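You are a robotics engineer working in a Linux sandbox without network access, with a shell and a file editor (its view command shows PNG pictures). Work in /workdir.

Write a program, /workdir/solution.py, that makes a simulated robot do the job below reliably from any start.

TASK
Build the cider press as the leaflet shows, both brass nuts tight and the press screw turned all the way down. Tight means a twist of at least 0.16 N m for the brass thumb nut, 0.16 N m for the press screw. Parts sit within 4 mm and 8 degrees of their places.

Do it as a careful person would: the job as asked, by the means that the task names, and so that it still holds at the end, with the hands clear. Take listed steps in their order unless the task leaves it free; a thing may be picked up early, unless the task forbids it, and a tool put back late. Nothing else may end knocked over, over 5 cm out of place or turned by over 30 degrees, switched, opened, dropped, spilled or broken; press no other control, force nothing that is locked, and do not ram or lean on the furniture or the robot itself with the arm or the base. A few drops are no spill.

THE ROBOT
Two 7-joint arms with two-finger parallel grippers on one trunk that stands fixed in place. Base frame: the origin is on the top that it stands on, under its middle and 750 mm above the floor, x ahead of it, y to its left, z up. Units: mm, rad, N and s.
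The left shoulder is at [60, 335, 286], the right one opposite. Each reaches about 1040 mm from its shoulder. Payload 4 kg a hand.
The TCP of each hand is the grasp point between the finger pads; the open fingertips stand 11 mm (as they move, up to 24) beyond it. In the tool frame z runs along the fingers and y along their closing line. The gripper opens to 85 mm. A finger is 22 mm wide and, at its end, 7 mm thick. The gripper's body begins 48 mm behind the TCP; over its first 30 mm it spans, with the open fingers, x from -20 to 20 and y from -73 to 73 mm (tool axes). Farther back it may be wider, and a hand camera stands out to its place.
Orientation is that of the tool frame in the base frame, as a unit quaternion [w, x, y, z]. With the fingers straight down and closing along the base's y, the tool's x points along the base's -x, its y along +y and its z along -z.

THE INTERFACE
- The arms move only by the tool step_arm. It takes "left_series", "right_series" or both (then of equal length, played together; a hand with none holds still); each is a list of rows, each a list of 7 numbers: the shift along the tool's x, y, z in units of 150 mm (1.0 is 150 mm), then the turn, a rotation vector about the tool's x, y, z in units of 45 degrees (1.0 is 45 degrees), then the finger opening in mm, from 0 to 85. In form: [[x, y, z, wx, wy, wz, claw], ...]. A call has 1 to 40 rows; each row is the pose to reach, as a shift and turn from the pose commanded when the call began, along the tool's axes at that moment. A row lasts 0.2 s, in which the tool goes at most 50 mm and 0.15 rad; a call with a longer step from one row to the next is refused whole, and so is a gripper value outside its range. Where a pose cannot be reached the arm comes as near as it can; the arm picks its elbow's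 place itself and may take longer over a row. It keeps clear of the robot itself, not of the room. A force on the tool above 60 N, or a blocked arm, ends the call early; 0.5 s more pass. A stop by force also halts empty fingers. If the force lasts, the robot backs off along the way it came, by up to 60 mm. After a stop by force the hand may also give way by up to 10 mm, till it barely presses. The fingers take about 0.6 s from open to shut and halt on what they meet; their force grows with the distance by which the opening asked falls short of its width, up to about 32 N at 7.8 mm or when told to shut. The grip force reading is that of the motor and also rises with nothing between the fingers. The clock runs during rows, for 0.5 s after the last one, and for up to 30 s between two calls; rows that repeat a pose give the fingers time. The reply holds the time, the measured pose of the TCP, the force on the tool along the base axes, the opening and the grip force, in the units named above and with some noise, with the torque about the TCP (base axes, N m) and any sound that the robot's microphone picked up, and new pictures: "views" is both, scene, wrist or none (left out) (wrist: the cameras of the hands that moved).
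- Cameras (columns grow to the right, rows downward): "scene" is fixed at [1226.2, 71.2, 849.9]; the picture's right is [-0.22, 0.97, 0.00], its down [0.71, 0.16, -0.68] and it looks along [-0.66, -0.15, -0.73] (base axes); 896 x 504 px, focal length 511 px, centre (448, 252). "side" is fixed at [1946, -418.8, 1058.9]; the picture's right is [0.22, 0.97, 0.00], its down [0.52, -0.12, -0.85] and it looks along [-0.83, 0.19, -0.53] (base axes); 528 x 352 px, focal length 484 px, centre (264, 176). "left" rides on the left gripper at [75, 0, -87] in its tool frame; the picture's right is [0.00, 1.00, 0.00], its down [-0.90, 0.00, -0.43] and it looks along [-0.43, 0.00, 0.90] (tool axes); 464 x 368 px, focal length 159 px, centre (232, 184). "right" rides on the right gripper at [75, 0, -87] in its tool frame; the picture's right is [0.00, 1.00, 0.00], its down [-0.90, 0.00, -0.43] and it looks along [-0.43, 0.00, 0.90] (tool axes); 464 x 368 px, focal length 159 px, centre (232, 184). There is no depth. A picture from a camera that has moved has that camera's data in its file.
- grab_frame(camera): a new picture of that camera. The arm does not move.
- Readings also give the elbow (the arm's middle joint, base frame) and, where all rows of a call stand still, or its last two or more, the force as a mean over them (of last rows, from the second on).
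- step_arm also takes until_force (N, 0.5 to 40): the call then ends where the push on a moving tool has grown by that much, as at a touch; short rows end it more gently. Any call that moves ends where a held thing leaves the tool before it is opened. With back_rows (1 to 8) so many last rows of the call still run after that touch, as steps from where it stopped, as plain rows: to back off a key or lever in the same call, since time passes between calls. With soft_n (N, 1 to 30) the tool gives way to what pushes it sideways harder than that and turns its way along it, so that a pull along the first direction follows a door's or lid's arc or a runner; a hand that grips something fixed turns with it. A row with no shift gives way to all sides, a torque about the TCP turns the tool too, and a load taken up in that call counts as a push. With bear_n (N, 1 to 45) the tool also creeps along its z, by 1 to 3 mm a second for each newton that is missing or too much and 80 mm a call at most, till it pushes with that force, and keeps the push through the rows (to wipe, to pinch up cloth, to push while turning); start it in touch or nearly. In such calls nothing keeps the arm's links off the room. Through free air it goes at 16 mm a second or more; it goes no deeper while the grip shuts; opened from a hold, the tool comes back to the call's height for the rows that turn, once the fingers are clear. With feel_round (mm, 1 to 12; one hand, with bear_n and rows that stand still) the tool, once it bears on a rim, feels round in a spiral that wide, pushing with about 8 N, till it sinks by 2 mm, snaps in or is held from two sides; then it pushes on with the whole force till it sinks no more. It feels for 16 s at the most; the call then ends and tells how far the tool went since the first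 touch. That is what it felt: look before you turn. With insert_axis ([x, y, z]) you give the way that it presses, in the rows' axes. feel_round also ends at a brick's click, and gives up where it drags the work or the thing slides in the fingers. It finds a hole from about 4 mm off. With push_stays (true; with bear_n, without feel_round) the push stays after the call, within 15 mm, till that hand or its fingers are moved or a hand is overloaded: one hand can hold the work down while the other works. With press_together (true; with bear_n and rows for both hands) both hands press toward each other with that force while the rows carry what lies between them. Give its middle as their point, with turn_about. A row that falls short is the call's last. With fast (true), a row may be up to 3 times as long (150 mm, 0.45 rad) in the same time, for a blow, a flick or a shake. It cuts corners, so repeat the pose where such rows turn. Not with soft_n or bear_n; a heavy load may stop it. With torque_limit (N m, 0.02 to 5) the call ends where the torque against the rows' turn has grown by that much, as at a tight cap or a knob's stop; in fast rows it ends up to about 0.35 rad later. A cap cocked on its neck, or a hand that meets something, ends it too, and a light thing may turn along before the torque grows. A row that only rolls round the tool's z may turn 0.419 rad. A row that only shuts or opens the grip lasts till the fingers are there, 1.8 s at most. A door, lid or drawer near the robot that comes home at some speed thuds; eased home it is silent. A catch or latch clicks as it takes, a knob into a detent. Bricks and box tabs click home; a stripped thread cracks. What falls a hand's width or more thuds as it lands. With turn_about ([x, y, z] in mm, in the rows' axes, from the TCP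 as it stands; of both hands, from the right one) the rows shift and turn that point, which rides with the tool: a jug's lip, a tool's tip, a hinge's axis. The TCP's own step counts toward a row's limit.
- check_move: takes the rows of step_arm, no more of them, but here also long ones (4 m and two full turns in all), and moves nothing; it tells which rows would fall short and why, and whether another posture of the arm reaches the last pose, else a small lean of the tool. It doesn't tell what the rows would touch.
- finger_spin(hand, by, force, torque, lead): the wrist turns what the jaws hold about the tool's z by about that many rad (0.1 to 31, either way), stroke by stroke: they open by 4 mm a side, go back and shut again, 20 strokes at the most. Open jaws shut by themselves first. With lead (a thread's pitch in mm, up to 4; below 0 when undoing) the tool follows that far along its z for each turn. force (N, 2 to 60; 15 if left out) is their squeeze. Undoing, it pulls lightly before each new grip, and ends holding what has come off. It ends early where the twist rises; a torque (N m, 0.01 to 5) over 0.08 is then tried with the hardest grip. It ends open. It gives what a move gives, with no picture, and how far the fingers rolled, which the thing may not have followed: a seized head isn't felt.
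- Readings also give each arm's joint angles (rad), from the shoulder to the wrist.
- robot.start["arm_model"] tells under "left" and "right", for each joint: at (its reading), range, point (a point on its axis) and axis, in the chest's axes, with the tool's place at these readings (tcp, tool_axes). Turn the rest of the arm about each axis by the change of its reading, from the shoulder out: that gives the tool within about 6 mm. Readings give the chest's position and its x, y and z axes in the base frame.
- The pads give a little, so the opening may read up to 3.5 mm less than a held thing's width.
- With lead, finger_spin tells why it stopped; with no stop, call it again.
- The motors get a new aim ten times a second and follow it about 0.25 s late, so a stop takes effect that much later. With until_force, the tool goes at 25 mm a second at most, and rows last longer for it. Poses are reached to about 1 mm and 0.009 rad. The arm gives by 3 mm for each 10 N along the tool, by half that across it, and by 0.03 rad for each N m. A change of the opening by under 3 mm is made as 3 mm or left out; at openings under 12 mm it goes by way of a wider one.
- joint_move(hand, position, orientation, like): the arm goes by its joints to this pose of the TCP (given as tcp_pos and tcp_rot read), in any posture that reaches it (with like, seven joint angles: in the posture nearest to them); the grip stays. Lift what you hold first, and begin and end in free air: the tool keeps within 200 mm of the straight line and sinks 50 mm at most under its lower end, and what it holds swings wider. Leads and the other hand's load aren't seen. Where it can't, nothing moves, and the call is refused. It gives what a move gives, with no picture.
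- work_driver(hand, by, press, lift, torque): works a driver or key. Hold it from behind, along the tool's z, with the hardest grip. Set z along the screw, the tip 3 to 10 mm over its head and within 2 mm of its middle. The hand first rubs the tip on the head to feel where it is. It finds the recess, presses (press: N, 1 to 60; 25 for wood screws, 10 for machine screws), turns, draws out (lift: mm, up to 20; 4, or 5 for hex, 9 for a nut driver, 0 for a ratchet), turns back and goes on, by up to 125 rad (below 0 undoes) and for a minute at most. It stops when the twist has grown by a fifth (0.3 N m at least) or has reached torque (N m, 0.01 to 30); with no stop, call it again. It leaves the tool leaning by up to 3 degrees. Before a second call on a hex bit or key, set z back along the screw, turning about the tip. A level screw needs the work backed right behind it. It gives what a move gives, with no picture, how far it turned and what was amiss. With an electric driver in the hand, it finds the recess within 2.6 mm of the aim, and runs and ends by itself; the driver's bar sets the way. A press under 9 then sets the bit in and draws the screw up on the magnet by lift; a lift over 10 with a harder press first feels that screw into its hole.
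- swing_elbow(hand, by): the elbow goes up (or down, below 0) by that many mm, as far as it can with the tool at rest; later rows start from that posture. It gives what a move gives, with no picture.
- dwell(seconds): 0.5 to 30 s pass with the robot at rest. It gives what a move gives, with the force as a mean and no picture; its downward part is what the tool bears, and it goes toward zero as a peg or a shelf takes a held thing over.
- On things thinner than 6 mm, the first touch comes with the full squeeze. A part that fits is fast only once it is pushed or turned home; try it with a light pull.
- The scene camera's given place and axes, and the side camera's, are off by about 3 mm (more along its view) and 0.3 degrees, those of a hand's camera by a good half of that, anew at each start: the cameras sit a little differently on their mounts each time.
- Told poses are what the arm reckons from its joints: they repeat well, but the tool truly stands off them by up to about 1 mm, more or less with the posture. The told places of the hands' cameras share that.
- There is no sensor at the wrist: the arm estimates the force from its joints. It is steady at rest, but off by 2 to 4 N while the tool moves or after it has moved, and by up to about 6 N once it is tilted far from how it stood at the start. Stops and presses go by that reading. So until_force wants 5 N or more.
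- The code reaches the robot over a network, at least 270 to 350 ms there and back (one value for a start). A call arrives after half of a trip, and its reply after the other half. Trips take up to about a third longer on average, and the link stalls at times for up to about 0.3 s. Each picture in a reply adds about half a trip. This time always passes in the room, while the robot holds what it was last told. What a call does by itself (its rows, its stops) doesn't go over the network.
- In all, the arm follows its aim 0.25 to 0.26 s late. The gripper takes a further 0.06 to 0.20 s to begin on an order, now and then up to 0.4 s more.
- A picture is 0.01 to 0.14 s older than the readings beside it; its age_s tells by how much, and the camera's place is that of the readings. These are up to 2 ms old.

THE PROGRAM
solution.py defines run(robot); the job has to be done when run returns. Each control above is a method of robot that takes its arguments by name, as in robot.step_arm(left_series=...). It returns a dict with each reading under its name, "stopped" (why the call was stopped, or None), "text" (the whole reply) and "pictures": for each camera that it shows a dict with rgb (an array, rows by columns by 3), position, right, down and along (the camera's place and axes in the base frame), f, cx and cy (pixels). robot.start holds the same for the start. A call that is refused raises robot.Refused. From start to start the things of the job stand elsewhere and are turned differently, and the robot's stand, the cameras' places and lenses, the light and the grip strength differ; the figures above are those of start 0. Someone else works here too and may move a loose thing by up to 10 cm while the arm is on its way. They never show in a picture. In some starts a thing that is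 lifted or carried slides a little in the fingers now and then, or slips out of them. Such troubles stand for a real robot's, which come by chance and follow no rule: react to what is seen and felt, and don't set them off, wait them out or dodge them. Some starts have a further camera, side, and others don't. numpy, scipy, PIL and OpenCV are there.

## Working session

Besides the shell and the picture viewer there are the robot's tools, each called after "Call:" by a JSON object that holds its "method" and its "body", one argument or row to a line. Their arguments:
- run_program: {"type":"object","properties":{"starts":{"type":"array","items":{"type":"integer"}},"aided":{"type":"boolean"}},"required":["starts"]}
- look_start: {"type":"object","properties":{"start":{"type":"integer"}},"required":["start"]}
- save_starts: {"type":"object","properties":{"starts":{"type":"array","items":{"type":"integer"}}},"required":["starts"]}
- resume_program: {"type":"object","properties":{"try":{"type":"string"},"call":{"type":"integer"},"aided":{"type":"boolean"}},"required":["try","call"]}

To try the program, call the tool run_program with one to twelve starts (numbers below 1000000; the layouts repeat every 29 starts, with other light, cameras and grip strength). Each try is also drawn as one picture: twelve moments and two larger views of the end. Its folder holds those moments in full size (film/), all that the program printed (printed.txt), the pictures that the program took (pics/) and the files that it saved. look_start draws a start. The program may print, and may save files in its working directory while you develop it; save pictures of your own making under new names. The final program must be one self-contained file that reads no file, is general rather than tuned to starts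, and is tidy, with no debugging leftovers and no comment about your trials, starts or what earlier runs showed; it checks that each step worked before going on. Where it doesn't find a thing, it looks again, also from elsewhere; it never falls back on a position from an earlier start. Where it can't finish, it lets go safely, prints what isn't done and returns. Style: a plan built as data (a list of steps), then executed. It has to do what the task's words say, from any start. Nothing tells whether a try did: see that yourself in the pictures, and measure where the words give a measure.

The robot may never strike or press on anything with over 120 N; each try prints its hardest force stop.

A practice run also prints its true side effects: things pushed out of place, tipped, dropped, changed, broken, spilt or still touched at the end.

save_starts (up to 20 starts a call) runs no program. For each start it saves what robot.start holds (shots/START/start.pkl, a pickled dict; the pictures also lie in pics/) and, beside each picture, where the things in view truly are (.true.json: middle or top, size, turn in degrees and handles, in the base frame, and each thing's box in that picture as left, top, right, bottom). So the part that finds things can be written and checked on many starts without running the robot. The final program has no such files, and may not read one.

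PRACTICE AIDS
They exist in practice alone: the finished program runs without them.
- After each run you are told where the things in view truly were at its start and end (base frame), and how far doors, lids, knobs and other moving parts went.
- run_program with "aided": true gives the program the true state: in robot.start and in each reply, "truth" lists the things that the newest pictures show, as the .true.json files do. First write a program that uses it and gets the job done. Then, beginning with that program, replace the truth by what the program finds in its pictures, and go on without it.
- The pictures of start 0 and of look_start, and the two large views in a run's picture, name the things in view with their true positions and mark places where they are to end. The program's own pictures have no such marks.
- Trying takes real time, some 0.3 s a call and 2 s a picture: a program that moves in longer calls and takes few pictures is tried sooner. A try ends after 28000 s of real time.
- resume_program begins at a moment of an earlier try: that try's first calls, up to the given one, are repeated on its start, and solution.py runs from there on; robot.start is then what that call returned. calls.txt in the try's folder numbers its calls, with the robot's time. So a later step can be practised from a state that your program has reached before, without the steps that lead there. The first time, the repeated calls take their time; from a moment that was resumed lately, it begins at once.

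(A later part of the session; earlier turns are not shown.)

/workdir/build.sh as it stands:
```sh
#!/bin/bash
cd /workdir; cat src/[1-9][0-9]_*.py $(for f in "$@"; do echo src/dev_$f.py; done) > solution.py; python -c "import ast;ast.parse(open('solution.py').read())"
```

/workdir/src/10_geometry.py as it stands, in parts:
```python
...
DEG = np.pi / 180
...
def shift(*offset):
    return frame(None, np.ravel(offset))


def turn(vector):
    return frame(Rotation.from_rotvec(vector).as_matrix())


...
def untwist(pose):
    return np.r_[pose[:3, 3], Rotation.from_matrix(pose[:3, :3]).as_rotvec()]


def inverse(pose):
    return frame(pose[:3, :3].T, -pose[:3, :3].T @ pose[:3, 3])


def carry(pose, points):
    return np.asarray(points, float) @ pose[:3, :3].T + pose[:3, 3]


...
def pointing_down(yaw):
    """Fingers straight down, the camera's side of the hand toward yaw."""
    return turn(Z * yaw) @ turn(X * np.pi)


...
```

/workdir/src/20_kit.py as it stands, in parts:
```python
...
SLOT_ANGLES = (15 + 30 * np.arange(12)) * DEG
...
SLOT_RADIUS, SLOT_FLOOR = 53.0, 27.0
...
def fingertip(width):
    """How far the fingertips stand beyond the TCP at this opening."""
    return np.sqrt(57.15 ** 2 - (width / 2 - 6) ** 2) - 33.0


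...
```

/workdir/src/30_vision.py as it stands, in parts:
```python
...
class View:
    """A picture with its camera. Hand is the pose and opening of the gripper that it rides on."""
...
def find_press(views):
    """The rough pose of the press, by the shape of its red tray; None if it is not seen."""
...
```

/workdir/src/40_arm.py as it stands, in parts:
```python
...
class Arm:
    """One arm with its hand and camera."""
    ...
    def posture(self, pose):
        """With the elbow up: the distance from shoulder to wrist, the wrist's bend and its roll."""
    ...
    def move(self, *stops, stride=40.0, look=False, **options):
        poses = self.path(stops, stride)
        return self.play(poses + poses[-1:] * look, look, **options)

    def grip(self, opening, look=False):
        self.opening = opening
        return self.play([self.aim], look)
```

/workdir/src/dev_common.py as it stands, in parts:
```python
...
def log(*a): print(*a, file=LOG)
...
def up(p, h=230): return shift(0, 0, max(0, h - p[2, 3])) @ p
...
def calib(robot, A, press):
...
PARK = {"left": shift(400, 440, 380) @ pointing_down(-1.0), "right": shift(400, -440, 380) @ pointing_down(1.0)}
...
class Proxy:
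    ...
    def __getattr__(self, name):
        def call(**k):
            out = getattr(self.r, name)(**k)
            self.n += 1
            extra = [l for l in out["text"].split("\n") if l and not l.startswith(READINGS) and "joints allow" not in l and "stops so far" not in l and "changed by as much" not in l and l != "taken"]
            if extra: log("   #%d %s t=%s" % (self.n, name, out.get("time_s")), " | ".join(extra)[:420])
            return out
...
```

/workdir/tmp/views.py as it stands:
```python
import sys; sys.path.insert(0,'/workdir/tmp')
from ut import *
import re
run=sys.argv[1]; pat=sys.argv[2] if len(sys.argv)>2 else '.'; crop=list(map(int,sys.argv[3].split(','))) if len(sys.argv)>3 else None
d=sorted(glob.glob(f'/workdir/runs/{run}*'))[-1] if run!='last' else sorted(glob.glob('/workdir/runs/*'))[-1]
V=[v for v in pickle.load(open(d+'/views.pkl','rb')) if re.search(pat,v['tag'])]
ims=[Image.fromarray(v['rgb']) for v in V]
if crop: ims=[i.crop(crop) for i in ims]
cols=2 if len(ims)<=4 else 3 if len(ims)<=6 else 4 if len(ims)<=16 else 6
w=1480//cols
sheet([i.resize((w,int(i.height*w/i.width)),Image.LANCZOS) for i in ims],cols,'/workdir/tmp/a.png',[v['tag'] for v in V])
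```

Call:
{"method": "resume_program", "body": {
  "try": "012_start0",
  "call": 233
}}

```text
start 0: the program ran to its end; ended at 1229 s after 24 calls; force stops 0; side effects: none; picture: runs/013_start0/film.png
truly, at the start (base frame, mm): oak stave middle [283.0, -304.0, 53.0], turned 45.0 degrees; oak stave middle [313.0, -274.0, 53.0], turned 45.0 degrees; oak stave middle [342.0, -245.0, 53.0], turned 45.0 degrees; oak stave middle [372.0, -215.0, 53.0], turned 45.0 degrees; oak stave middle [241.0, -262.0, 53.0], turned 45.0 degrees; oak stave middle [270.0, -232.0, 53.0], turned 45.0 degrees; oak stave middle [300.0, -202.0, 53.0], turned 45.0 degrees; oak stave middle [330.0, -172.0, 53.0], turned 45.0 degrees; oak stave middle [198.0, -219.0, 53.0], turned 45.0 degrees; oak stave middle [228.0, -189.0, 53.0], turned 45.0 degrees; oak stave middle [257.0, -160.0, 53.0], turned 45.0 degrees; oak stave middle [287.0, -130.0, 53.0], turned 45.0 degrees; iron hoop middle [635.0, 235.0, 17.0], turned 45.0 degrees; oak plunger middle [322.0, -60.0, 53.0], turned 45.0 degrees; thrust cap middle [792.0, 101.0, 17.0], turned 62.0 degrees; press beam middle [716.0, 154.0, 18.0], turned 45.0 degrees
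truly, at the end (base frame, mm): oak stave middle [511.0, -34.0, 71.0], turned 120.0 degrees; oak stave middle [439.0, 38.0, 71.0], turned 151.0 degrees; oak stave middle [459.0, -35.0, 71.0], turned 60.0 degrees; oak stave middle [511.0, 56.0, 71.0], turned 59.0 degrees; oak stave middle [531.0, -15.0, 71.0], turned -30.0 degrees; oak stave middle [431.0, 11.0, 71.0], turned 180.0 degrees; oak stave middle [485.0, 64.0, 71.0], turned 90.0 degrees; oak stave middle [530.0, 38.0, 71.0], turned -150.0 degrees; oak stave middle [537.0, 11.0, 71.0], turned 1.0 degrees; oak stave middle [485.0, -42.0, 71.0], turned 90.0 degrees; oak stave middle [458.0, 57.0, 71.0], turned 120.0 degrees; oak stave middle [439.0, -15.0, 71.0], turned -150.0 degrees; iron hoop middle [484.0, 11.0, 100.0], turned 45.0 degrees; oak plunger middle [484.0, 11.0, 86.0], turned 45.0 degrees; thrust cap middle [485.0, 11.0, 128.0], turned 61.0 degrees; press beam middle [484.0, 11.0, 159.0], turned 45.0 degrees
```

```bash
cd /workdir; d=$(ls -d runs/* | tail -1); cat $d/log.txt; python tmp/views.py last . 112,70,352,290
```

```text
[(np.float64(-0.6226889738110344), 0, 15), (np.float64(-0.6226889738110344), 0, 30), (np.float64(-0.6226889738110344), 0, 105), (np.float64(-0.6226889738110344), 0, 120), (np.float64(-0.6226889738110344), 0, 135), (np.float64(-0.6226889738110344), 0, 150), (np.float64(-0.6226889738110344), 0, 165), (np.float64(-0.6226889738110344), 0, 180)]
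w 54.7 [ 1.8 -0.6  2.2]
in hand [-0.66 -0.42 -0.79  0.48  0.03 -1.24] 0.5661272337337441
   #241 step_arm t=1012.4 stopped in row 12 (right hand): the force on the tool changed by as much as was asked; the commanded pose now lies on the row's line, as far along as the tool got
screw at [-165.32  -70.54    8.72   -0.12    0.15   14.93]
stand [-0.12 -0.1  -0.62  0.12 -0.38 -0.42] 0.6379849085591068
w 49.0
in hand [ 0.14 -0.01 -0.94  0.33 -1.17 -0.92] 0.5264287433240536
   #249 step_arm t=1034.9 stopped in row 13 (right hand): the force on the tool changed by as much as was asked; the commanded pose now lies on the row's line, as far along as the tool got
screw at [  0.42  -0.53 146.13  -0.31  -0.13 -45.57] 249
   #250 finger_spin t=1098.3 fingers rolled: 15.184 | strokes: 6
spun [ -0.26   0.16 142.83   0.22   0.09 164.07] [ 0.3 -1.2  0.1] 73.3 None
   #251 grab_frame t=None taken
   #252 finger_spin t=1158.7 fingers rolled: 12.566 | strokes: 5
spun [  0.8    0.99 141.03  -0.04  -0.52 164.29] [ 0.  -0.7 -1.2] 73.3 None
   #253 grab_frame t=None taken
   #254 finger_spin t=1223.0 fingers rolled: 9.652 | strokes: 6 | stopped: the twist at the wrist rose to the torque asked for
spun [  0.17   1.44 139.74   0.94   0.12 -39.96] [-0.3 -1.  -0.1] 73.7 the twist at the wrist rose to the torque asked for
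   #255 grab_frame t=None taken
```

View /workdir/tmp/a.png

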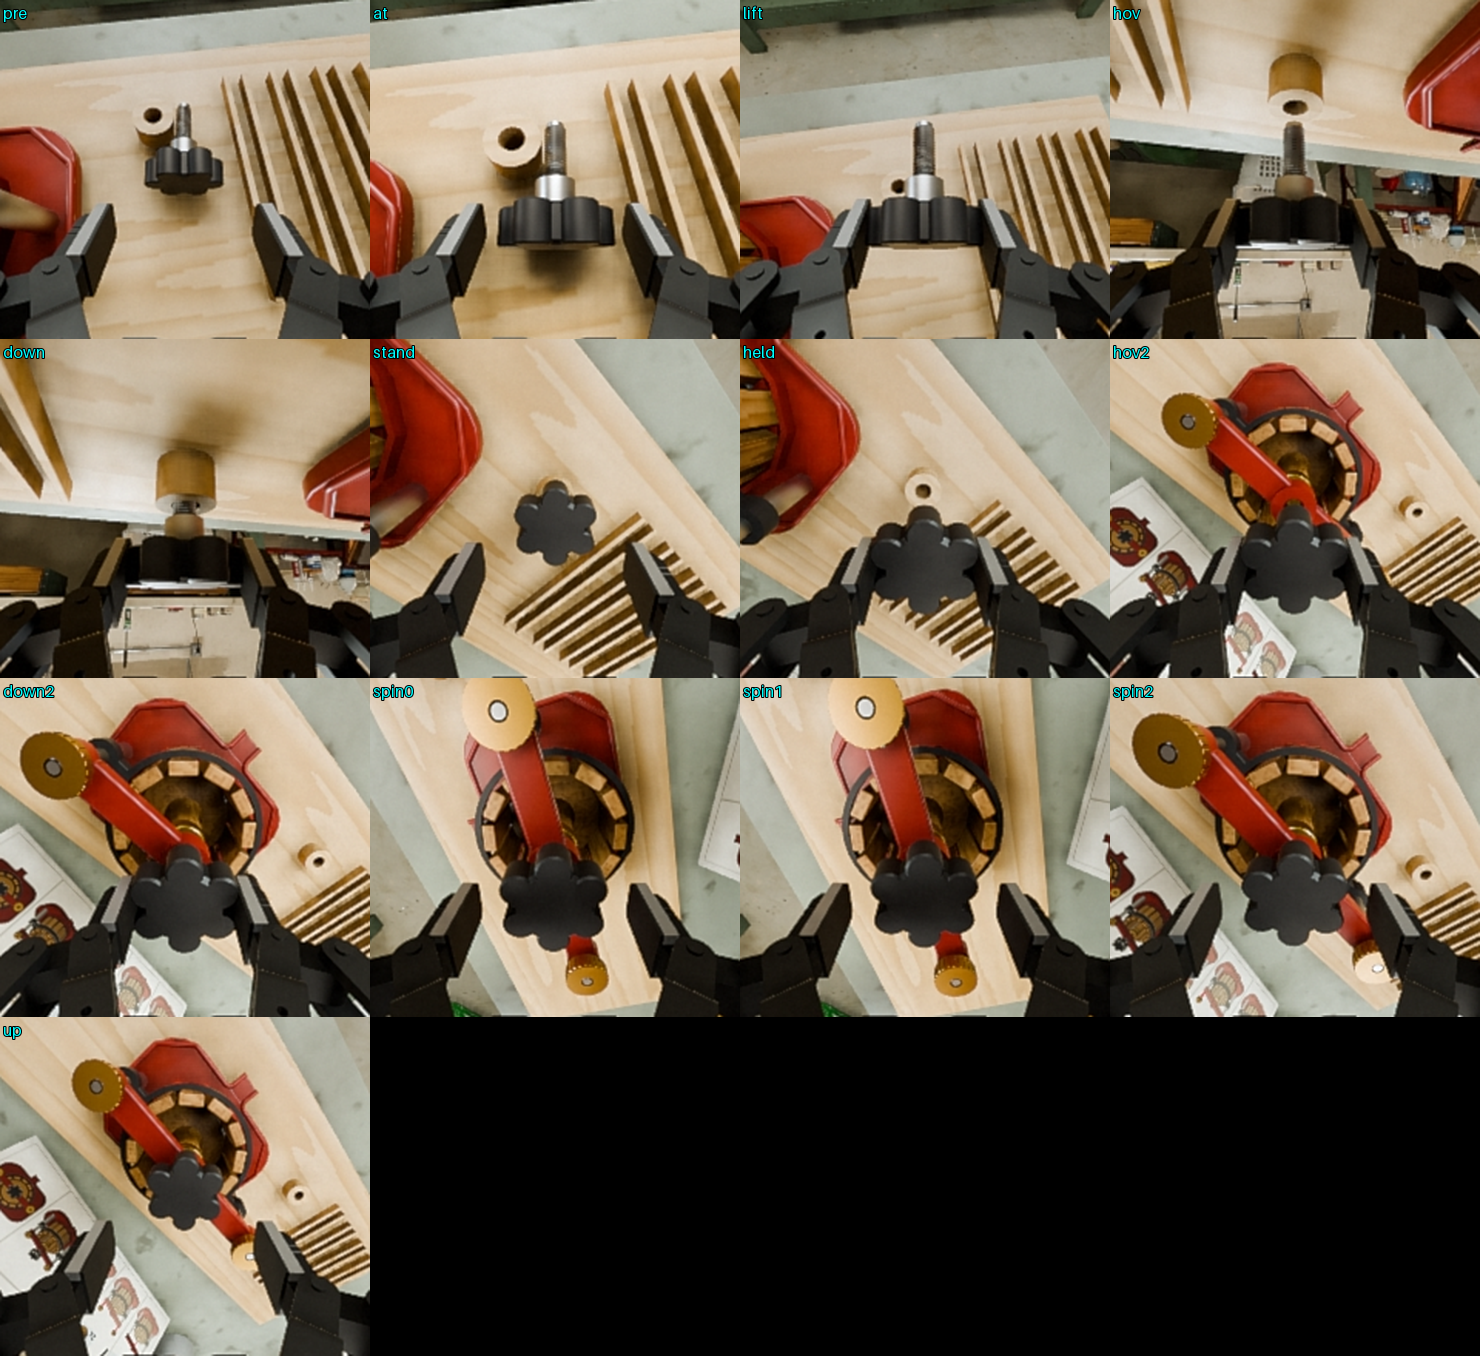

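```bash
cd /workdir
cat > src/dev_t7.py <<'E'
FIRST = 0
def trial(robot):
    L, R = Arm(robot, "left"), Arm(robot, "right")
    press = find_press([View(p, hand=(a.pose, a.width) if a else None) for p, a in
             ((p, {"left": L, "right": R}.get(n)) for n, p in robot.start["pictures"].items())])
    L.opening = R.opening = 24
    L.move(up(L.aim, 330), PARK["left"])
    press = calib(robot, R, press)
    def truth(r):
        t = r["truth"]; return t["things"] if isinstance(t, dict) else t
    first = truth(robot.start)
    log("start", [(t["name"], t["centre"]) for t in first if t["name"] != "oak stave"])
    staves = sorted([t for t in first if t["name"] == "oak stave"], key=lambda t: -carry(inverse(press), t["centre"])[0] // 20)
    A = R
    for n, k in enumerate((0, 11, 5, 6, 1, 2, 3, 4, 7)):
        slot = press @ turn(Z * SLOT_ANGLES[k]) @ shift(SLOT_RADIUS, 0, SLOT_FLOOR)
        src = shift(np.array(staves[n]["centre"]) - 44 * Z) @ turn(Z * 45 * DEG)
        away = {0: 1, 11: -1, 5: -1, 6: 1}.get(k, 0)
        best = None
        for flip in (0, 1):
            seat = slot @ turn(Z * np.pi * flip)
            s = away * (1 - 2 * flip)
            g = shift(0, 3 * s, 88 - 11) @ turn(-X * s * 7 * DEG) @ pointing_down(-np.pi / 2) @ shift(0, 0, 11 - fingertip(10))
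            e = abs(R.posture(seat @ g)[2])
            if best is None or e < best[0]: best = (e, seat, g)
        _, seat, g = best
        at = src @ g
        R.opening = 24
        R.move(up(R.aim, 220), up(at, 220), shift(0, 0, 45) @ at)
        R.move(at, stride=12); R.grip(0); w = R.width
        held = inverse(R.pose) @ src
        hov = shift(0, 0, 20) @ seat @ inverse(held)
        s = R.move(shift(0, 0, 40) @ R.aim, stride=15); z1 = R.pose[2, 3]
        s = s or R.move(up(R.aim, 290), up(hov, 290), shift(0, 0, 30) @ hov)
        want = carry(R.pose @ held, (0, 0, 44))
        T = truth(robot.grab_frame(camera="scene"))
        t = min((t for t in T if t["name"] == "oak stave"), key=lambda t: np.linalg.norm(np.array(t["centre"]) - want))
        log(n, "w", w, R.width, "off(tool)", R.pose[:3, :3].T @ (np.array(t["centre"]) - want), "tilt", t.get("tilt"), "tcp", R.pose[:3, 3], s)
        if s or R.width < 5:
            log("  odd", [(t["centre"], t["tilt"]) for t in T if t["name"] == "oak stave" and t["tilt"] > 3]); R.move(up(R.aim, 250), look=True); continue
        R.move(hov, stride=10)
        s = R.move(shift(0, 0, -4) @ seat @ inverse(held), stride=5, until_force=7)
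        log("    at", untwist(inverse(seat) @ R.pose @ held)[:3])
        R.grip(18)
        R.move(shift(0, 0, 40) @ R.aim, stride=15)
    R.move(up(R.aim, 330), PARK["right"])
    log("end", [(t["name"], t["centre"]) for t in truth(robot.grab_frame(camera="scene")) if t["name"] != "oak stave"])
E
sed -i 's/and "stops so far" not in l/and "stops so far" not in l and "changed by as much" not in l and l != "taken"/' src/dev_common.py; ./build.sh common t7
```

```text
(no output)
```

Call:
{"method": "run_program", "body": {
  "starts": [1,2,3,4,5,7,8,10],
  "aided": true
}}

```text
start 1: the program ran to its end; ended at 233 s after 104 calls; force stops 0; side effects: none; picture: runs/014_start1/film.png
truly, at the start (base frame, mm): oak stave middle [283.0, -233.0, 53.0], turned 45.0 degrees; oak stave middle [313.0, -204.0, 53.0], turned 45.0 degrees; oak stave middle [342.0, -174.0, 53.0], turned 45.0 degrees; oak stave middle [372.0, -144.0, 53.0], turned 45.0 degrees; oak stave middle [240.0, -191.0, 53.0], turned 45.0 degrees; oak stave middle [270.0, -161.0, 53.0], turned 45.0 degrees; oak stave middle [300.0, -132.0, 53.0], turned 45.0 degrees; oak stave middle [330.0, -102.0, 53.0], turned 45.0 degrees; oak stave middle [198.0, -148.0, 53.0], turned 45.0 degrees; oak stave middle [228.0, -119.0, 53.0], turned 45.0 degrees; oak stave middle [257.0, -89.0, 53.0], turned 45.0 degrees; oak stave middle [287.0, -59.0, 53.0], turned 45.0 degrees; iron hoop middle [635.0, 305.0, 17.0], turned 45.0 degrees; oak plunger middle [322.0, 11.0, 53.0], turned 45.0 degrees; thrust cap middle [693.0, 120.0, 17.0], turned 45.0 degrees; press beam middle [716.0, 225.0, 18.0], turned 45.0 degrees
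truly, at the end (base frame, mm): oak stave middle [283.0, -233.0, 53.0], turned 45.0 degrees; oak stave middle [438.0, 108.0, 71.0], turned 150.0 degrees; oak stave middle [458.0, 35.0, 71.0], turned 60.0 degrees; oak stave middle [511.0, 127.0, 71.0], turned 60.0 degrees; oak stave middle [240.0, -191.0, 53.0], turned 45.0 degrees; oak stave middle [432.0, 82.0, 71.0], turned 180.0 degrees; oak stave middle [485.0, 135.0, 71.0], turned 90.0 degrees; oak stave middle [530.0, 107.0, 71.0], turned -150.0 degrees; oak stave middle [198.0, -148.0, 53.0], turned 45.0 degrees; oak stave middle [484.0, 28.0, 71.0], turned 90.0 degrees; oak stave middle [458.0, 128.0, 71.0], turned 120.0 degrees; oak stave middle [439.0, 55.0, 71.0], turned -150.0 degrees; iron hoop middle [635.0, 305.0, 17.0], turned 45.0 degrees; oak plunger middle [322.0, 11.0, 53.0], turned 45.0 degrees; thrust cap middle [693.0, 120.0, 17.0], turned 45.0 degrees; press beam middle [716.0, 225.0, 18.0], turned 45.0 degrees

start 2: the program ran to its end; ended at 234 s after 103 calls; force stops 0; side effects: none; picture: runs/014_start2/film.png
truly, at the start (base frame, mm): oak stave middle [283.0, -304.0, 53.0], turned 45.0 degrees; oak stave middle [313.0, -274.0, 53.0], turned 45.0 degrees; oak stave middle [342.0, -245.0, 53.0], turned 45.0 degrees; oak stave middle [372.0, -215.0, 53.0], turned 45.0 degrees; oak stave middle [241.0, -262.0, 53.0], turned 45.0 degrees; oak stave middle [270.0, -232.0, 53.0], turned 45.0 degrees; oak stave middle [300.0, -202.0, 53.0], turned 45.0 degrees; oak stave middle [330.0, -172.0, 53.0], turned 45.0 degrees; oak stave middle [198.0, -219.0, 53.0], turned 45.0 degrees; oak stave middle [228.0, -189.0, 53.0], turned 45.0 degrees; oak stave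 middle [257.0, -160.0, 53.0], turned 45.0 degrees; oak stave middle [287.0, -130.0, 53.0], turned 45.0 degrees; iron hoop middle [635.0, 235.0, 17.0], turned 45.0 degrees; oak plunger middle [322.0, -60.0, 53.0], turned 45.0 degrees; thrust cap middle [674.0, -33.0, 14.0], turned -143.0 degrees; press beam middle [716.0, 154.0, 18.0], turned 45.0 degrees
truly, at the end (base frame, mm): oak stave middle [283.0, -304.0, 53.0], turned 45.0 degrees; oak stave middle [439.0, 38.0, 71.0], turned 150.0 degrees; oak stave middle [458.0, -36.0, 71.0], turned 60.0 degrees; oak stave middle [511.0, 57.0, 71.0], turned 60.0 degrees; oak stave middle [241.0, -262.0, 53.0], turned 45.0 degrees; oak stave middle [432.0, 11.0, 71.0], turned -180.0 degrees; oak stave middle [485.0, 64.0, 71.0], turned 90.0 degrees; oak stave middle [530.0, 38.0, 71.0], turned -150.0 degrees; oak stave middle [198.0, -219.0, 53.0], turned 45.0 degrees; oak stave middle [485.0, -42.0, 71.0], turned 90.0 degrees; oak stave middle [458.0, 57.0, 71.0], turned 120.0 degrees; oak stave middle [438.0, -16.0, 71.0], turned -150.0 degrees; iron hoop middle [635.0, 235.0, 17.0], turned 45.0 degrees; oak plunger middle [322.0, -60.0, 53.0], turned 45.0 degrees; thrust cap middle [674.0, -33.0, 13.0], turned -143.0 degrees; press beam middle [716.0, 154.0, 18.0], turned 45.0 degrees

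start 3: the program ran to its end; ended at 238 s after 107 calls; force stops 0; side effects: none; picture: runs/014_start3/film.png
truly, at the start (base frame, mm): oak stave middle [247.0, -269.0, 53.0], turned 45.0 degrees; oak stave middle [277.0, -239.0, 53.0], turned 45.0 degrees; oak stave middle [307.0, -209.0, 53.0], turned 45.0 degrees; oak stave middle [337.0, -180.0, 53.0], turned 45.0 degrees; oak stave middle [205.0, -226.0, 53.0], turned 45.0 degrees; oak stave middle [235.0, -197.0, 53.0], turned 45.0 degrees; oak stave middle [264.0, -167.0, 53.0], turned 45.0 degrees; oak stave middle [294.0, -137.0, 53.0], turned 45.0 degrees; oak stave middle [163.0, -184.0, 53.0], turned 45.0 degrees; oak stave middle [192.0, -154.0, 53.0], turned 45.0 degrees; oak stave middle [222.0, -124.0, 53.0], turned 45.0 degrees; oak stave middle [252.0, -95.0, 53.0], turned 45.0 degrees; iron hoop middle [600.0, 270.0, 17.0], turned 45.0 degrees; oak plunger middle [286.0, -25.0, 53.0], turned 45.0 degrees; thrust cap middle [707.0, 89.0, 17.0], turned -37.0 degrees; press beam middle [680.0, 190.0, 18.0], turned 45.0 degrees
truly, at the end (base frame, mm): oak stave middle [247.0, -269.0, 53.0], turned 45.0 degrees; oak stave middle [403.0, 73.0, 71.0], turned 150.0 degrees; oak stave middle [423.0, 0.0, 71.0], turned 61.0 degrees; oak stave middle [475.0, 92.0, 71.0], turned 60.0 degrees; oak stave middle [205.0, -226.0, 53.0], turned 45.0 degrees; oak stave middle [396.0, 46.0, 71.0], turned 180.0 degrees; oak stave middle [449.0, 99.0, 71.0], turned 90.0 degrees; oak stave middle [495.0, 73.0, 71.0], turned -150.0 degrees; oak stave middle [163.0, -184.0, 53.0], turned 45.0 degrees; oak stave middle [449.0, -7.0, 71.0], turned 90.0 degrees; oak stave middle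 [423.0, 92.0, 71.0], turned 120.0 degrees; oak stave middle [403.0, 20.0, 71.0], turned -150.0 degrees; iron hoop middle [600.0, 270.0, 17.0], turned 45.0 degrees; oak plunger middle [286.0, -25.0, 53.0], turned 45.0 degrees; thrust cap middle [707.0, 89.0, 17.0], turned -37.0 degrees; press beam middle [680.0, 190.0, 18.0], turned 45.0 degrees

start 4: the program ran to its end; ended at 223 s after 104 calls; force stops 0; side effects: none; picture: runs/014_start4/film.png
truly, at the start (base frame, mm): oak stave middle [283.0, -304.0, 53.0], turned 45.0 degrees; oak stave middle [313.0, -274.0, 53.0], turned 45.0 degrees; oak stave middle [342.0, -245.0, 53.0], turned 45.0 degrees; oak stave middle [372.0, -215.0, 53.0], turned 45.0 degrees; oak stave middle [241.0, -262.0, 53.0], turned 45.0 degrees; oak stave middle [270.0, -232.0, 53.0], turned 45.0 degrees; oak stave middle [300.0, -202.0, 53.0], turned 45.0 degrees; oak stave middle [330.0, -172.0, 53.0], turned 45.0 degrees; oak stave middle [198.0, -219.0, 53.0], turned 45.0 degrees; oak stave middle [228.0, -189.0, 53.0], turned 45.0 degrees; oak stave middle [257.0, -160.0, 53.0], turned 45.0 degrees; oak stave middle [287.0, -130.0, 53.0], turned 45.0 degrees; iron hoop middle [635.0, 235.0, 17.0], turned 45.0 degrees; oak plunger middle [322.0, -60.0, 53.0], turned 45.0 degrees; thrust cap middle [677.0, 29.0, 17.0], turned -41.0 degrees; press beam middle [716.0, 154.0, 18.0], turned 45.0 degrees
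truly, at the end (base frame, mm): oak stave middle [283.0, -304.0, 53.0], turned 45.0 degrees; oak stave middle [438.0, 37.0, 71.0], turned 151.0 degrees; oak stave middle [457.0, -35.0, 71.0], turned 61.0 degrees; oak stave middle [510.0, 57.0, 71.0], turned 60.0 degrees; oak stave middle [241.0, -262.0, 53.0], turned 45.0 degrees; oak stave middle [431.0, 10.0, 71.0], turned -180.0 degrees; oak stave middle [484.0, 64.0, 71.0], turned 90.0 degrees; oak stave middle [530.0, 38.0, 71.0], turned -150.0 degrees; oak stave middle [198.0, -219.0, 53.0], turned 45.0 degrees; oak stave middle [484.0, -42.0, 71.0], turned 90.0 degrees; oak stave middle [458.0, 57.0, 71.0], turned 120.0 degrees; oak stave middle [439.0, -16.0, 71.0], turned -149.0 degrees; iron hoop middle [635.0, 235.0, 17.0], turned 45.0 degrees; oak plunger middle [322.0, -60.0, 53.0], turned 45.0 degrees; thrust cap middle [677.0, 29.0, 17.0], turned -41.0 degrees; press beam middle [716.0, 154.0, 18.0], turned 45.0 degrees

start 5: the program ran to its end; ended at 227 s after 103 calls; force stops 0; side effects: none; picture: runs/014_start5/film.png
truly, at the start (base frame, mm): oak stave middle [283.0, -304.0, 53.0], turned 45.0 degrees; oak stave middle [313.0, -274.0, 53.0], turned 45.0 degrees; oak stave middle [342.0, -245.0, 53.0], turned 45.0 degrees; oak stave middle [372.0, -215.0, 53.0], turned 45.0 degrees; oak stave middle [241.0, -262.0, 53.0], turned 45.0 degrees; oak stave middle [270.0, -232.0, 53.0], turned 45.0 degrees; oak stave middle [300.0, -202.0, 53.0], turned 45.0 degrees; oak stave middle [330.0, -172.0, 53.0], turned 45.0 degrees; oak stave middle [198.0, -219.0, 53.0], turned 45.0 degrees; oak stave middle [228.0, -189.0, 53.0], turned 45.0 degrees; oak stave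 middle [257.0, -160.0, 53.0], turned 45.0 degrees; oak stave middle [287.0, -130.0, 53.0], turned 45.0 degrees; iron hoop middle [635.0, 235.0, 17.0], turned 45.0 degrees; oak plunger middle [322.0, -60.0, 53.0], turned 45.0 degrees; thrust cap middle [728.0, 22.0, 14.0], turned -57.0 degrees; press beam middle [716.0, 154.0, 18.0], turned 45.0 degrees
truly, at the end (base frame, mm): oak stave middle [283.0, -304.0, 53.0], turned 45.0 degrees; oak stave middle [438.0, 38.0, 71.0], turned 150.0 degrees; oak stave middle [458.0, -36.0, 71.0], turned 60.0 degrees; oak stave middle [511.0, 57.0, 71.0], turned 60.0 degrees; oak stave middle [241.0, -262.0, 53.0], turned 45.0 degrees; oak stave middle [431.0, 11.0, 71.0], turned -180.0 degrees; oak stave middle [484.0, 64.0, 71.0], turned 90.0 degrees; oak stave middle [530.0, 38.0, 71.0], turned -150.0 degrees; oak stave middle [198.0, -219.0, 53.0], turned 45.0 degrees; oak stave middle [484.0, -42.0, 71.0], turned 90.0 degrees; oak stave middle [458.0, 57.0, 71.0], turned 120.0 degrees; oak stave middle [438.0, -15.0, 71.0], turned -150.0 degrees; iron hoop middle [635.0, 235.0, 17.0], turned 45.0 degrees; oak plunger middle [322.0, -60.0, 53.0], turned 45.0 degrees; thrust cap middle [728.0, 22.0, 14.0], turned -57.0 degrees; press beam middle [716.0, 154.0, 18.0], turned 45.0 degrees

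start 7: the program ran to its end; ended at 221 s after 103 calls; force stops 0; side effects: none; picture: runs/014_start7/film.png
truly, at the start (base frame, mm): oak stave middle [283.0, -304.0, 53.0], turned 45.0 degrees; oak stave middle [313.0, -274.0, 53.0], turned 45.0 degrees; oak stave middle [342.0, -245.0, 53.0], turned 45.0 degrees; oak stave middle [372.0, -215.0, 53.0], turned 45.0 degrees; oak stave middle [240.0, -262.0, 53.0], turned 45.0 degrees; oak stave middle [270.0, -232.0, 53.0], turned 45.0 degrees; oak stave middle [300.0, -202.0, 53.0], turned 45.0 degrees; oak stave middle [330.0, -173.0, 53.0], turned 45.0 degrees; oak stave middle [198.0, -219.0, 53.0], turned 45.0 degrees; oak stave middle [228.0, -190.0, 53.0], turned 45.0 degrees; oak stave middle [257.0, -160.0, 53.0], turned 45.0 degrees; oak stave middle [287.0, -130.0, 53.0], turned 45.0 degrees; iron hoop middle [635.0, 235.0, 17.0], turned 45.0 degrees; oak plunger middle [322.0, -60.0, 53.0], turned 45.0 degrees; thrust cap middle [743.0, 41.0, 15.0], turned 42.0 degrees; press beam middle [716.0, 154.0, 18.0], turned 45.0 degrees
truly, at the end (base frame, mm): oak stave middle [283.0, -304.0, 53.0], turned 45.0 degrees; oak stave middle [438.0, 38.0, 71.0], turned 150.0 degrees; oak stave middle [459.0, -35.0, 71.0], turned 60.0 degrees; oak stave middle [511.0, 57.0, 71.0], turned 60.0 degrees; oak stave middle [240.0, -262.0, 53.0], turned 45.0 degrees; oak stave middle [432.0, 11.0, 71.0], turned -180.0 degrees; oak stave middle [485.0, 64.0, 71.0], turned 90.0 degrees; oak stave middle [530.0, 37.0, 71.0], turned -150.0 degrees; oak stave middle [198.0, -219.0, 53.0], turned 45.0 degrees; oak stave middle [484.0, -42.0, 71.0], turned 90.0 degrees; oak stave middle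 [458.0, 57.0, 71.0], turned 120.0 degrees; oak stave middle [439.0, -15.0, 71.0], turned -150.0 degrees; iron hoop middle [635.0, 235.0, 17.0], turned 45.0 degrees; oak plunger middle [322.0, -60.0, 53.0], turned 45.0 degrees; thrust cap middle [743.0, 41.0, 15.0], turned 42.0 degrees; press beam middle [716.0, 154.0, 18.0], turned 45.0 degrees

start 8: the program ran to its end; ended at 221 s after 103 calls; force stops 0; side effects: none; picture: runs/014_start8/film.png
truly, at the start (base frame, mm): oak stave middle [283.0, -304.0, 53.0], turned 45.0 degrees; oak stave middle [313.0, -274.0, 53.0], turned 45.0 degrees; oak stave middle [342.0, -245.0, 53.0], turned 45.0 degrees; oak stave middle [372.0, -215.0, 53.0], turned 45.0 degrees; oak stave middle [241.0, -262.0, 53.0], turned 45.0 degrees; oak stave middle [270.0, -232.0, 53.0], turned 45.0 degrees; oak stave middle [300.0, -202.0, 53.0], turned 45.0 degrees; oak stave middle [330.0, -172.0, 53.0], turned 45.0 degrees; oak stave middle [198.0, -219.0, 53.0], turned 45.0 degrees; oak stave middle [228.0, -189.0, 53.0], turned 45.0 degrees; oak stave middle [257.0, -160.0, 53.0], turned 45.0 degrees; oak stave middle [287.0, -130.0, 53.0], turned 45.0 degrees; iron hoop middle [635.0, 235.0, 17.0], turned 45.0 degrees; oak plunger middle [322.0, -60.0, 53.0], turned 45.0 degrees; thrust cap middle [690.0, 24.0, 17.0], turned -43.0 degrees; press beam middle [716.0, 154.0, 18.0], turned 45.0 degrees
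truly, at the end (base frame, mm): oak stave middle [283.0, -304.0, 53.0], turned 45.0 degrees; oak stave middle [438.0, 37.0, 71.0], turned 150.0 degrees; oak stave middle [457.0, -35.0, 71.0], turned 60.0 degrees; oak stave middle [511.0, 57.0, 71.0], turned 60.0 degrees; oak stave middle [241.0, -262.0, 53.0], turned 45.0 degrees; oak stave middle [431.0, 11.0, 71.0], turned 180.0 degrees; oak stave middle [484.0, 64.0, 71.0], turned 90.0 degrees; oak stave middle [530.0, 37.0, 71.0], turned -150.0 degrees; oak stave middle [198.0, -219.0, 53.0], turned 45.0 degrees; oak stave middle [484.0, -42.0, 71.0], turned 90.0 degrees; oak stave middle [458.0, 56.0, 71.0], turned 120.0 degrees; oak stave middle [438.0, -15.0, 71.0], turned -150.0 degrees; iron hoop middle [635.0, 235.0, 17.0], turned 45.0 degrees; oak plunger middle [322.0, -60.0, 53.0], turned 45.0 degrees; thrust cap middle [690.0, 24.0, 17.0], turned -43.0 degrees; press beam middle [716.0, 154.0, 18.0], turned 45.0 degrees

start 10: the program crashed; ended at 35 s after 16 calls; force stops 0; side effects: cp stave4 is still touched; picture: runs/014_start10/film.png
truly, at the start (base frame, mm): oak stave middle [283.0, -304.0, 53.0], turned 45.0 degrees; oak stave middle [313.0, -274.0, 53.0], turned 45.0 degrees; oak stave middle [342.0, -245.0, 53.0], turned 45.0 degrees; oak stave middle [372.0, -215.0, 53.0], turned 45.0 degrees; oak stave middle [241.0, -262.0, 53.0], turned 45.0 degrees; oak stave middle [270.0, -232.0, 53.0], turned 45.0 degrees; oak stave middle [300.0, -202.0, 53.0], turned 45.0 degrees; oak stave middle [330.0, -172.0, 53.0], turned 45.0 degrees; oak stave middle [198.0, -219.0, 53.0], turned 45.0 degrees; oak stave middle [228.0, -189.0, 53.0], turned 45.0 degrees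; oak stave middle [257.0, -160.0, 53.0], turned 45.0 degrees; oak stave middle [287.0, -130.0, 53.0], turned 45.0 degrees; iron hoop middle [635.0, 235.0, 17.0], turned 45.0 degrees; oak plunger middle [322.0, -60.0, 53.0], turned 45.0 degrees; thrust cap middle [787.0, 123.0, 17.0], turned -10.0 degrees; press beam middle [716.0, 154.0, 18.0], turned 45.0 degrees
truly, at the end (base frame, mm): oak stave middle [283.0, -304.0, 53.0], turned 45.0 degrees; oak stave middle [313.0, -274.0, 53.0], turned 45.0 degrees; oak stave middle [342.0, -245.0, 53.0], turned 45.0 degrees; oak stave middle [460.0, -53.0, 241.0], turned 53.0 degrees; oak stave middle [241.0, -262.0, 53.0], turned 45.0 degrees; oak stave middle [270.0, -232.0, 53.0], turned 45.0 degrees; oak stave middle [300.0, -202.0, 53.0], turned 45.0 degrees; oak stave middle [330.0, -172.0, 53.0], turned 45.0 degrees; oak stave middle [198.0, -219.0, 53.0], turned 45.0 degrees; oak stave middle [228.0, -189.0, 53.0], turned 45.0 degrees; oak stave middle [257.0, -160.0, 53.0], turned 45.0 degrees; oak stave middle [287.0, -130.0, 53.0], turned 45.0 degrees; iron hoop middle [635.0, 235.0, 17.0], turned 45.0 degrees; oak plunger middle [322.0, -60.0, 53.0], turned 45.0 degrees; thrust cap middle [787.0, 123.0, 17.0], turned -10.0 degrees; press beam middle [716.0, 154.0, 18.0], turned 45.0 degrees
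Traceback (most recent call last):
  File "solution.py", line 693, in run
    try: trial(robot)
         ~~~~~^^^^^^^
  File "solution.py", line 736, in trial
    s = R.move(shift(0, 0, -4) @ seat @ inverse(held), stride=5, until_force=7)
  File "solution.py", line 597, in move
    return self.play(poses + poses[-1:] * look, look, **options)
           ~~~~~~~~~^^^^^^^^^^^^^^^^^^^^^^^^^^^^^^^^^^^^^^^^^^^^
  File "solution.py", line 577, in play
    reply = self.robot.step_arm(views="wrist" if look and not poses else "none",
  File "solution.py", line 680, in call
    out = getattr(self.r, name)(**k)
Refused: row 1 steps farther than a row can; nothing moved
```

```bash
cd /workdir; for s in 1 2 3 4 5 7 8 10; do echo "== $s"; grep -v '^FIT\|^start\|^end' runs/014_start$s/log.txt | sed 's/ tcp .*\]//; s/off(tool)//' | awk '{printf "%s%s", $0, (/^    at/ || /#/ ? "\n" : "")}' | tr -s ' ' | cut -c1-330; done; echo; cat runs/014_start10/calls.txt | tail -5
```

```text
== 1
 #4 swing_elbow t=12.1 right hand out of reach, approached as far as the arm can: row 1
0 w 10.1 10.1 [-0.27 0.96 1.17] tilt 0 None at [-0.1 0.33 0.09]
1 w 10.1 10.1 [-0.31 -0.49 0.16] tilt 0 None at [-0.07 -0.03 0.19]
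2 w 10.1 10.1 [0.13 1.1 0.52] tilt 0 None at [0.63 0.1 0.09]
3 w 10.1 10.1 [1.05 0.58 0.66] tilt 0 None at [-0.28 0.04 -0.09]
4 w 10.1 10.1 [-0.49 -0.19 0.7 ] tilt 0 None at [ 0.5 -0.15 0.1 ]
5 w 10.1 10.1 [-0.14 0.33 0.6 ] tilt 1 None at [ 0.27 -0.03 0.1 ]
6 w 10.1 10.1 [-0.87 -1.05 -0.31] tilt 0 None at [-0.34 -0.54 -0. ]
7 w 10.1 10.1 [-0.22 -0.25 0.7 ] tilt 0 None at [-0.77 -0.2 -0.2 ]
8 w 10.1 10.1 [-0.85 0.31 0.41] tilt 0 None at [-0.09 0.43 0.1 ]
== 2
 #4 swing_elbow t=12.5 right hand out of reach, approached as far as the arm can: row 1
0 w 10.1 10.1 [-0.01 -0.21 -0.21] tilt 0 None at [-0.03 0.03 0.2 ]
1 w 10.1 10.1 [ 0.09 -0.91 0.38] tilt 0 None at [ 0.25 -0.23 0.01]
2 w 10.1 10.1 [ 0.34 -0.23 0.46] tilt 1 None at [-0. 0.08 0.1 ]
3 w 10.1 10.1 [-0.52 -0.15 0.39] tilt 0 None at [-0.81 -0.43 -0.01]
4 w 10.1 10.1 [0.42 0.18 0.8 ] tilt 0 None at [-0.46 -0.31 0. ]
5 w 10.1 10.1 [-0.27 -0.62 0.5 ] tilt 0 None at [0.11 0.04 0.1 ]
6 w 10.1 10.1 [-0.47 -0.61 -0.5 ] tilt 0 None at [-0.29 -0.4 0.1 ]
7 w 10.1 10.1 [-0.13 -0.78 -0.29] tilt 1 None at [-0.44 0.03 0.2 ]
8 w 10.1 10.1 [-0.34 -1.04 -0.3 ] tilt 0 None at [ 0.25 -0.01 0.1 ]
== 3
 #8 swing_elbow t=31.1 right hand out of reach, approached as far as the arm can: row 1
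0 w 10.1 10.1 [-0.76 0.17 0.5 ] tilt 0 None at [ 0.61 -0.79 0.23]
1 w 10.1 10.1 [-0.32 0.3 0.17] tilt 0 None at [-0.33 0.1 -0.31]
2 w 10.1 10.1 [-0.21 0.11 0.06] tilt 0 None at [-0.05 0.04 0. ]
3 w 10.1 10.1 [ 0.52 0.24 -0.68] tilt 0 None at [-0.61 -0.57 -0.11]
4 w 10.1 10.1 [-0.8 -0.77 -0.39] tilt 0 None at [-0.25 -0.6 0. ]
5 w 10.1 10.1 [-0.5 -0.17 -0.1 ] tilt 1 None at [ 0.04 -0.53 0.1 ]
6 w 10.1 10.1 [-0.64 -0.07 -0.2 ] tilt 0 None at [-0.11 -0.14 0. ]
7 w 10.1 10.1 [-0.5 -0.17 0.2 ] tilt 0 None at [ 0.16 -0.02 -0. ]
8 w 10.1 10.1 [ 0.01 -0.37 0.2 ] tilt 0 None at [-0.31 0.87 -0.1 ]
== 4
 #4 swing_elbow t=11.8 right hand out of reach, approached as far as the arm can: row 1
0 w 9.9 9.9 [-0.35 -0.6 0.38] tilt 0 None at [-0.14 -1.08 0.01]
1 w 9.9 9.9 [-1.04 -0.57 0.35] tilt 1 None at [-0.44 -0.08 0.3 ]
2 w 9.9 9.9 [-1.24 0.6 0.08] tilt 0 None at [0.1 0.09 0.1 ]
3 w 9.9 9.9 [-1.22 0.44 -0.54] tilt 0 None at [ 0.37 -0.56 -0.2 ]
4 w 9.9 9.9 [-0.33 0.62 0.3 ] tilt 0 None at [ 0.18 -0.71 0.1 ]
5 w 9.9 9.9 [-0.36 -0.62 2.6 ] tilt 0 None at [-0.39 -0.31 2.4 ]
6 w 9.9 9.9 [-0.67 -0.18 -0.21] tilt 0 None at [-0.59 -0.44 -0. ]
7 w 9.9 9.9 [-0.99 -0.22 -0.2 ] tilt 1 None at [ 0.32 0.04 -0.1 ]
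8 w 9.9 9.9 [ 0.8 0.02 -0.3 ] tilt 1 None at [ 0.29 -0.31 -0.1 ]
== 5
 #4 swing_elbow t=12.2 right hand out of reach, approached as far as the arm can: row 1
0 w 10.0 10.0 [-0.2 0.46 1.08] tilt 0 None at [0.05 0.08 0.3 ]
1 w 10.0 10.0 [ 1.12 -1.24 1.02] tilt 0 None at [-0.58 0.04 -0.11]
2 w 10.0 10.0 [ 1.83 -0.97 -0.54] tilt 0 None at [-0.44 0.25 0. ]
3 w 10.0 10.0 [-0.46 -0.73 -0.75] tilt 0 None at [-0.05 -0.34 -0. ]
4 w 10.0 10.0 [-0.78 -1.07 -0.3 ] tilt 0 None at [-0.18 0.34 0.3 ]
5 w 10.0 10.0 [-0.97 -1.63 1.4 ] tilt 0 None at [-0.27 -0.09 0.1 ]
6 w 10.0 10.0 [ 0.14 -0.29 -0.3 ] tilt 1 None at [-0.33 0.2 -0. ]
7 w 10.0 10.0 [ 0.77 -0.2 -0.19] tilt 0 None at [ 0.11 -0.13 0.1 ]
8 w 10.0 10.0 [-0.34 -0.91 -0.4 ] tilt 0 None at [-0.03 0.01 0.1 ]
== 7
 #4 swing_elbow t=11.8 right hand out of reach, approached as far as the arm can: row 1
0 w 9.9 9.9 [ 0.02 -0.18 -0.71] tilt 0 None at [ 0.45 -0.35 0.09]
1 w 9.9 9.9 [-1.27 -0.89 0.94] tilt 0 None at [ 0.05 -0.22 -0.01]
2 w 9.9 9.9 [ 0.2 -0.12 -0.03] tilt 0 None at [ 0.35 -0.28 -0.21]
3 w 9.9 9.9 [-0.22 0.44 -0.27] tilt 0 None at [ 0.02 0.19 -0.19]
4 w 9.9 9.9 [-0.16 0.26 -0.2 ] tilt 0 None at [-0.3 0.07 -0.1 ]
5 w 9.9 9.9 [-0.62 -1.48 -0.69] tilt 0 None at [-0.07 0.02 -0.09]
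6 w 9.9 9.9 [-0.13 -0.59 -0.1 ] tilt 0 None at [ 0.03 -0.1 -0.3 ]
7 w 9.9 9.9 [-0.33 -0.58 0.2 ] tilt 0 None at [ 0.17 0.36 -0.1 ]
8 w 9.9 9.9 [-1.06 0.06 -0.3 ] tilt 0 None at [0.54 0.65 0. ]
== 8
 #4 swing_elbow t=12.2 right hand out of reach, approached as far as the arm can: row 1
0 w 10.0 10.0 [ 0.17 -0.07 0.74] tilt 0 None at [ 0.12 -1.05 0.5 ]
1 w 10.0 10.0 [-0.49 -0.63 0.34] tilt 0 None at [-0.27 0.32 0.2 ]
2 w 10.0 10.0 [-0.41 0.08 -0.37] tilt 0 None at [-0.08 0.22 0.11]
3 w 10.0 10.0 [-0.13 -0.2 1.01] tilt 0 None at [ 0.17 -0.27 0.12]
4 w 10.0 10.0 [-0.66 0.12 0.5 ] tilt 0 None at [-0.01 -0.42 0.4 ]
5 w 10.0 10.0 [-1.09 0.29 0.89] tilt 0 None at [-0.44 -0.56 0.5 ]
6 w 10.0 10.0 [ 0.18 0.02 -0.7 ] tilt 0 None at [-0.32 0.15 0.4 ]
7 w 10.0 10.0 [-0.79 -0.18 1.3 ] tilt 0 None at [-0.39 -0.33 0.3 ]
8 w 10.0 10.0 [-0.45 -0.26 0.1 ] tilt 0 None at [0.08 0.01 0.39]
== 10
 #3 step_arm t=10.2 right hand out of reach, approached as far as the arm can: row 8 (row 8: joint 1 at its end (1 is at the shoulder); short by 5.0 mm and 0.0 rad)
 #4 swing_elbow t=11.7 right hand out of reach, approached as far as the arm can: row 1
 #5 step_arm t=13.0 right hand out of reach, approached as far as the arm can: row 2 (row 2: joint 1 at its end (1 is at the shoulder); short by 19.0 mm and 0.105 rad)
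 #7 step_arm t=19.3 right hand out of reach, approached as far as the arm can: row 2 (row 2: joint 1 at its end (1 is at the shoulder); short by 4.0 mm and 0.052 rad)
 #12 step_arm t=31.1 right hand out of reach, approached as far as the arm can: row 9 (row 9: joint 1 at its end (1 is at the shoulder); short by 12.0 mm and 0.017 rad)
0 w 9.9 9.9 [-0.34 -0.06 -0.04] tilt 1 None #14 step_arm t=32.8 right hand out of reach, approached as far as the arm can: row 1 (row 1: joint 1 at its end (1 is at the shoulder); short by 8.0 mm and 0.017 rad)
 #15 step_arm t=34.0 right hand out of reach, approached as far as the arm can: row 2 (row 2: joint 1 at its end (1 is at the shoulder); short by 6.0 mm and 0.017 rad)

11 27.9 s step_arm
12 31.1 s step_arm
13 31.5 s grab_frame
14 32.8 s step_arm
15 34.0 s step_arm
```

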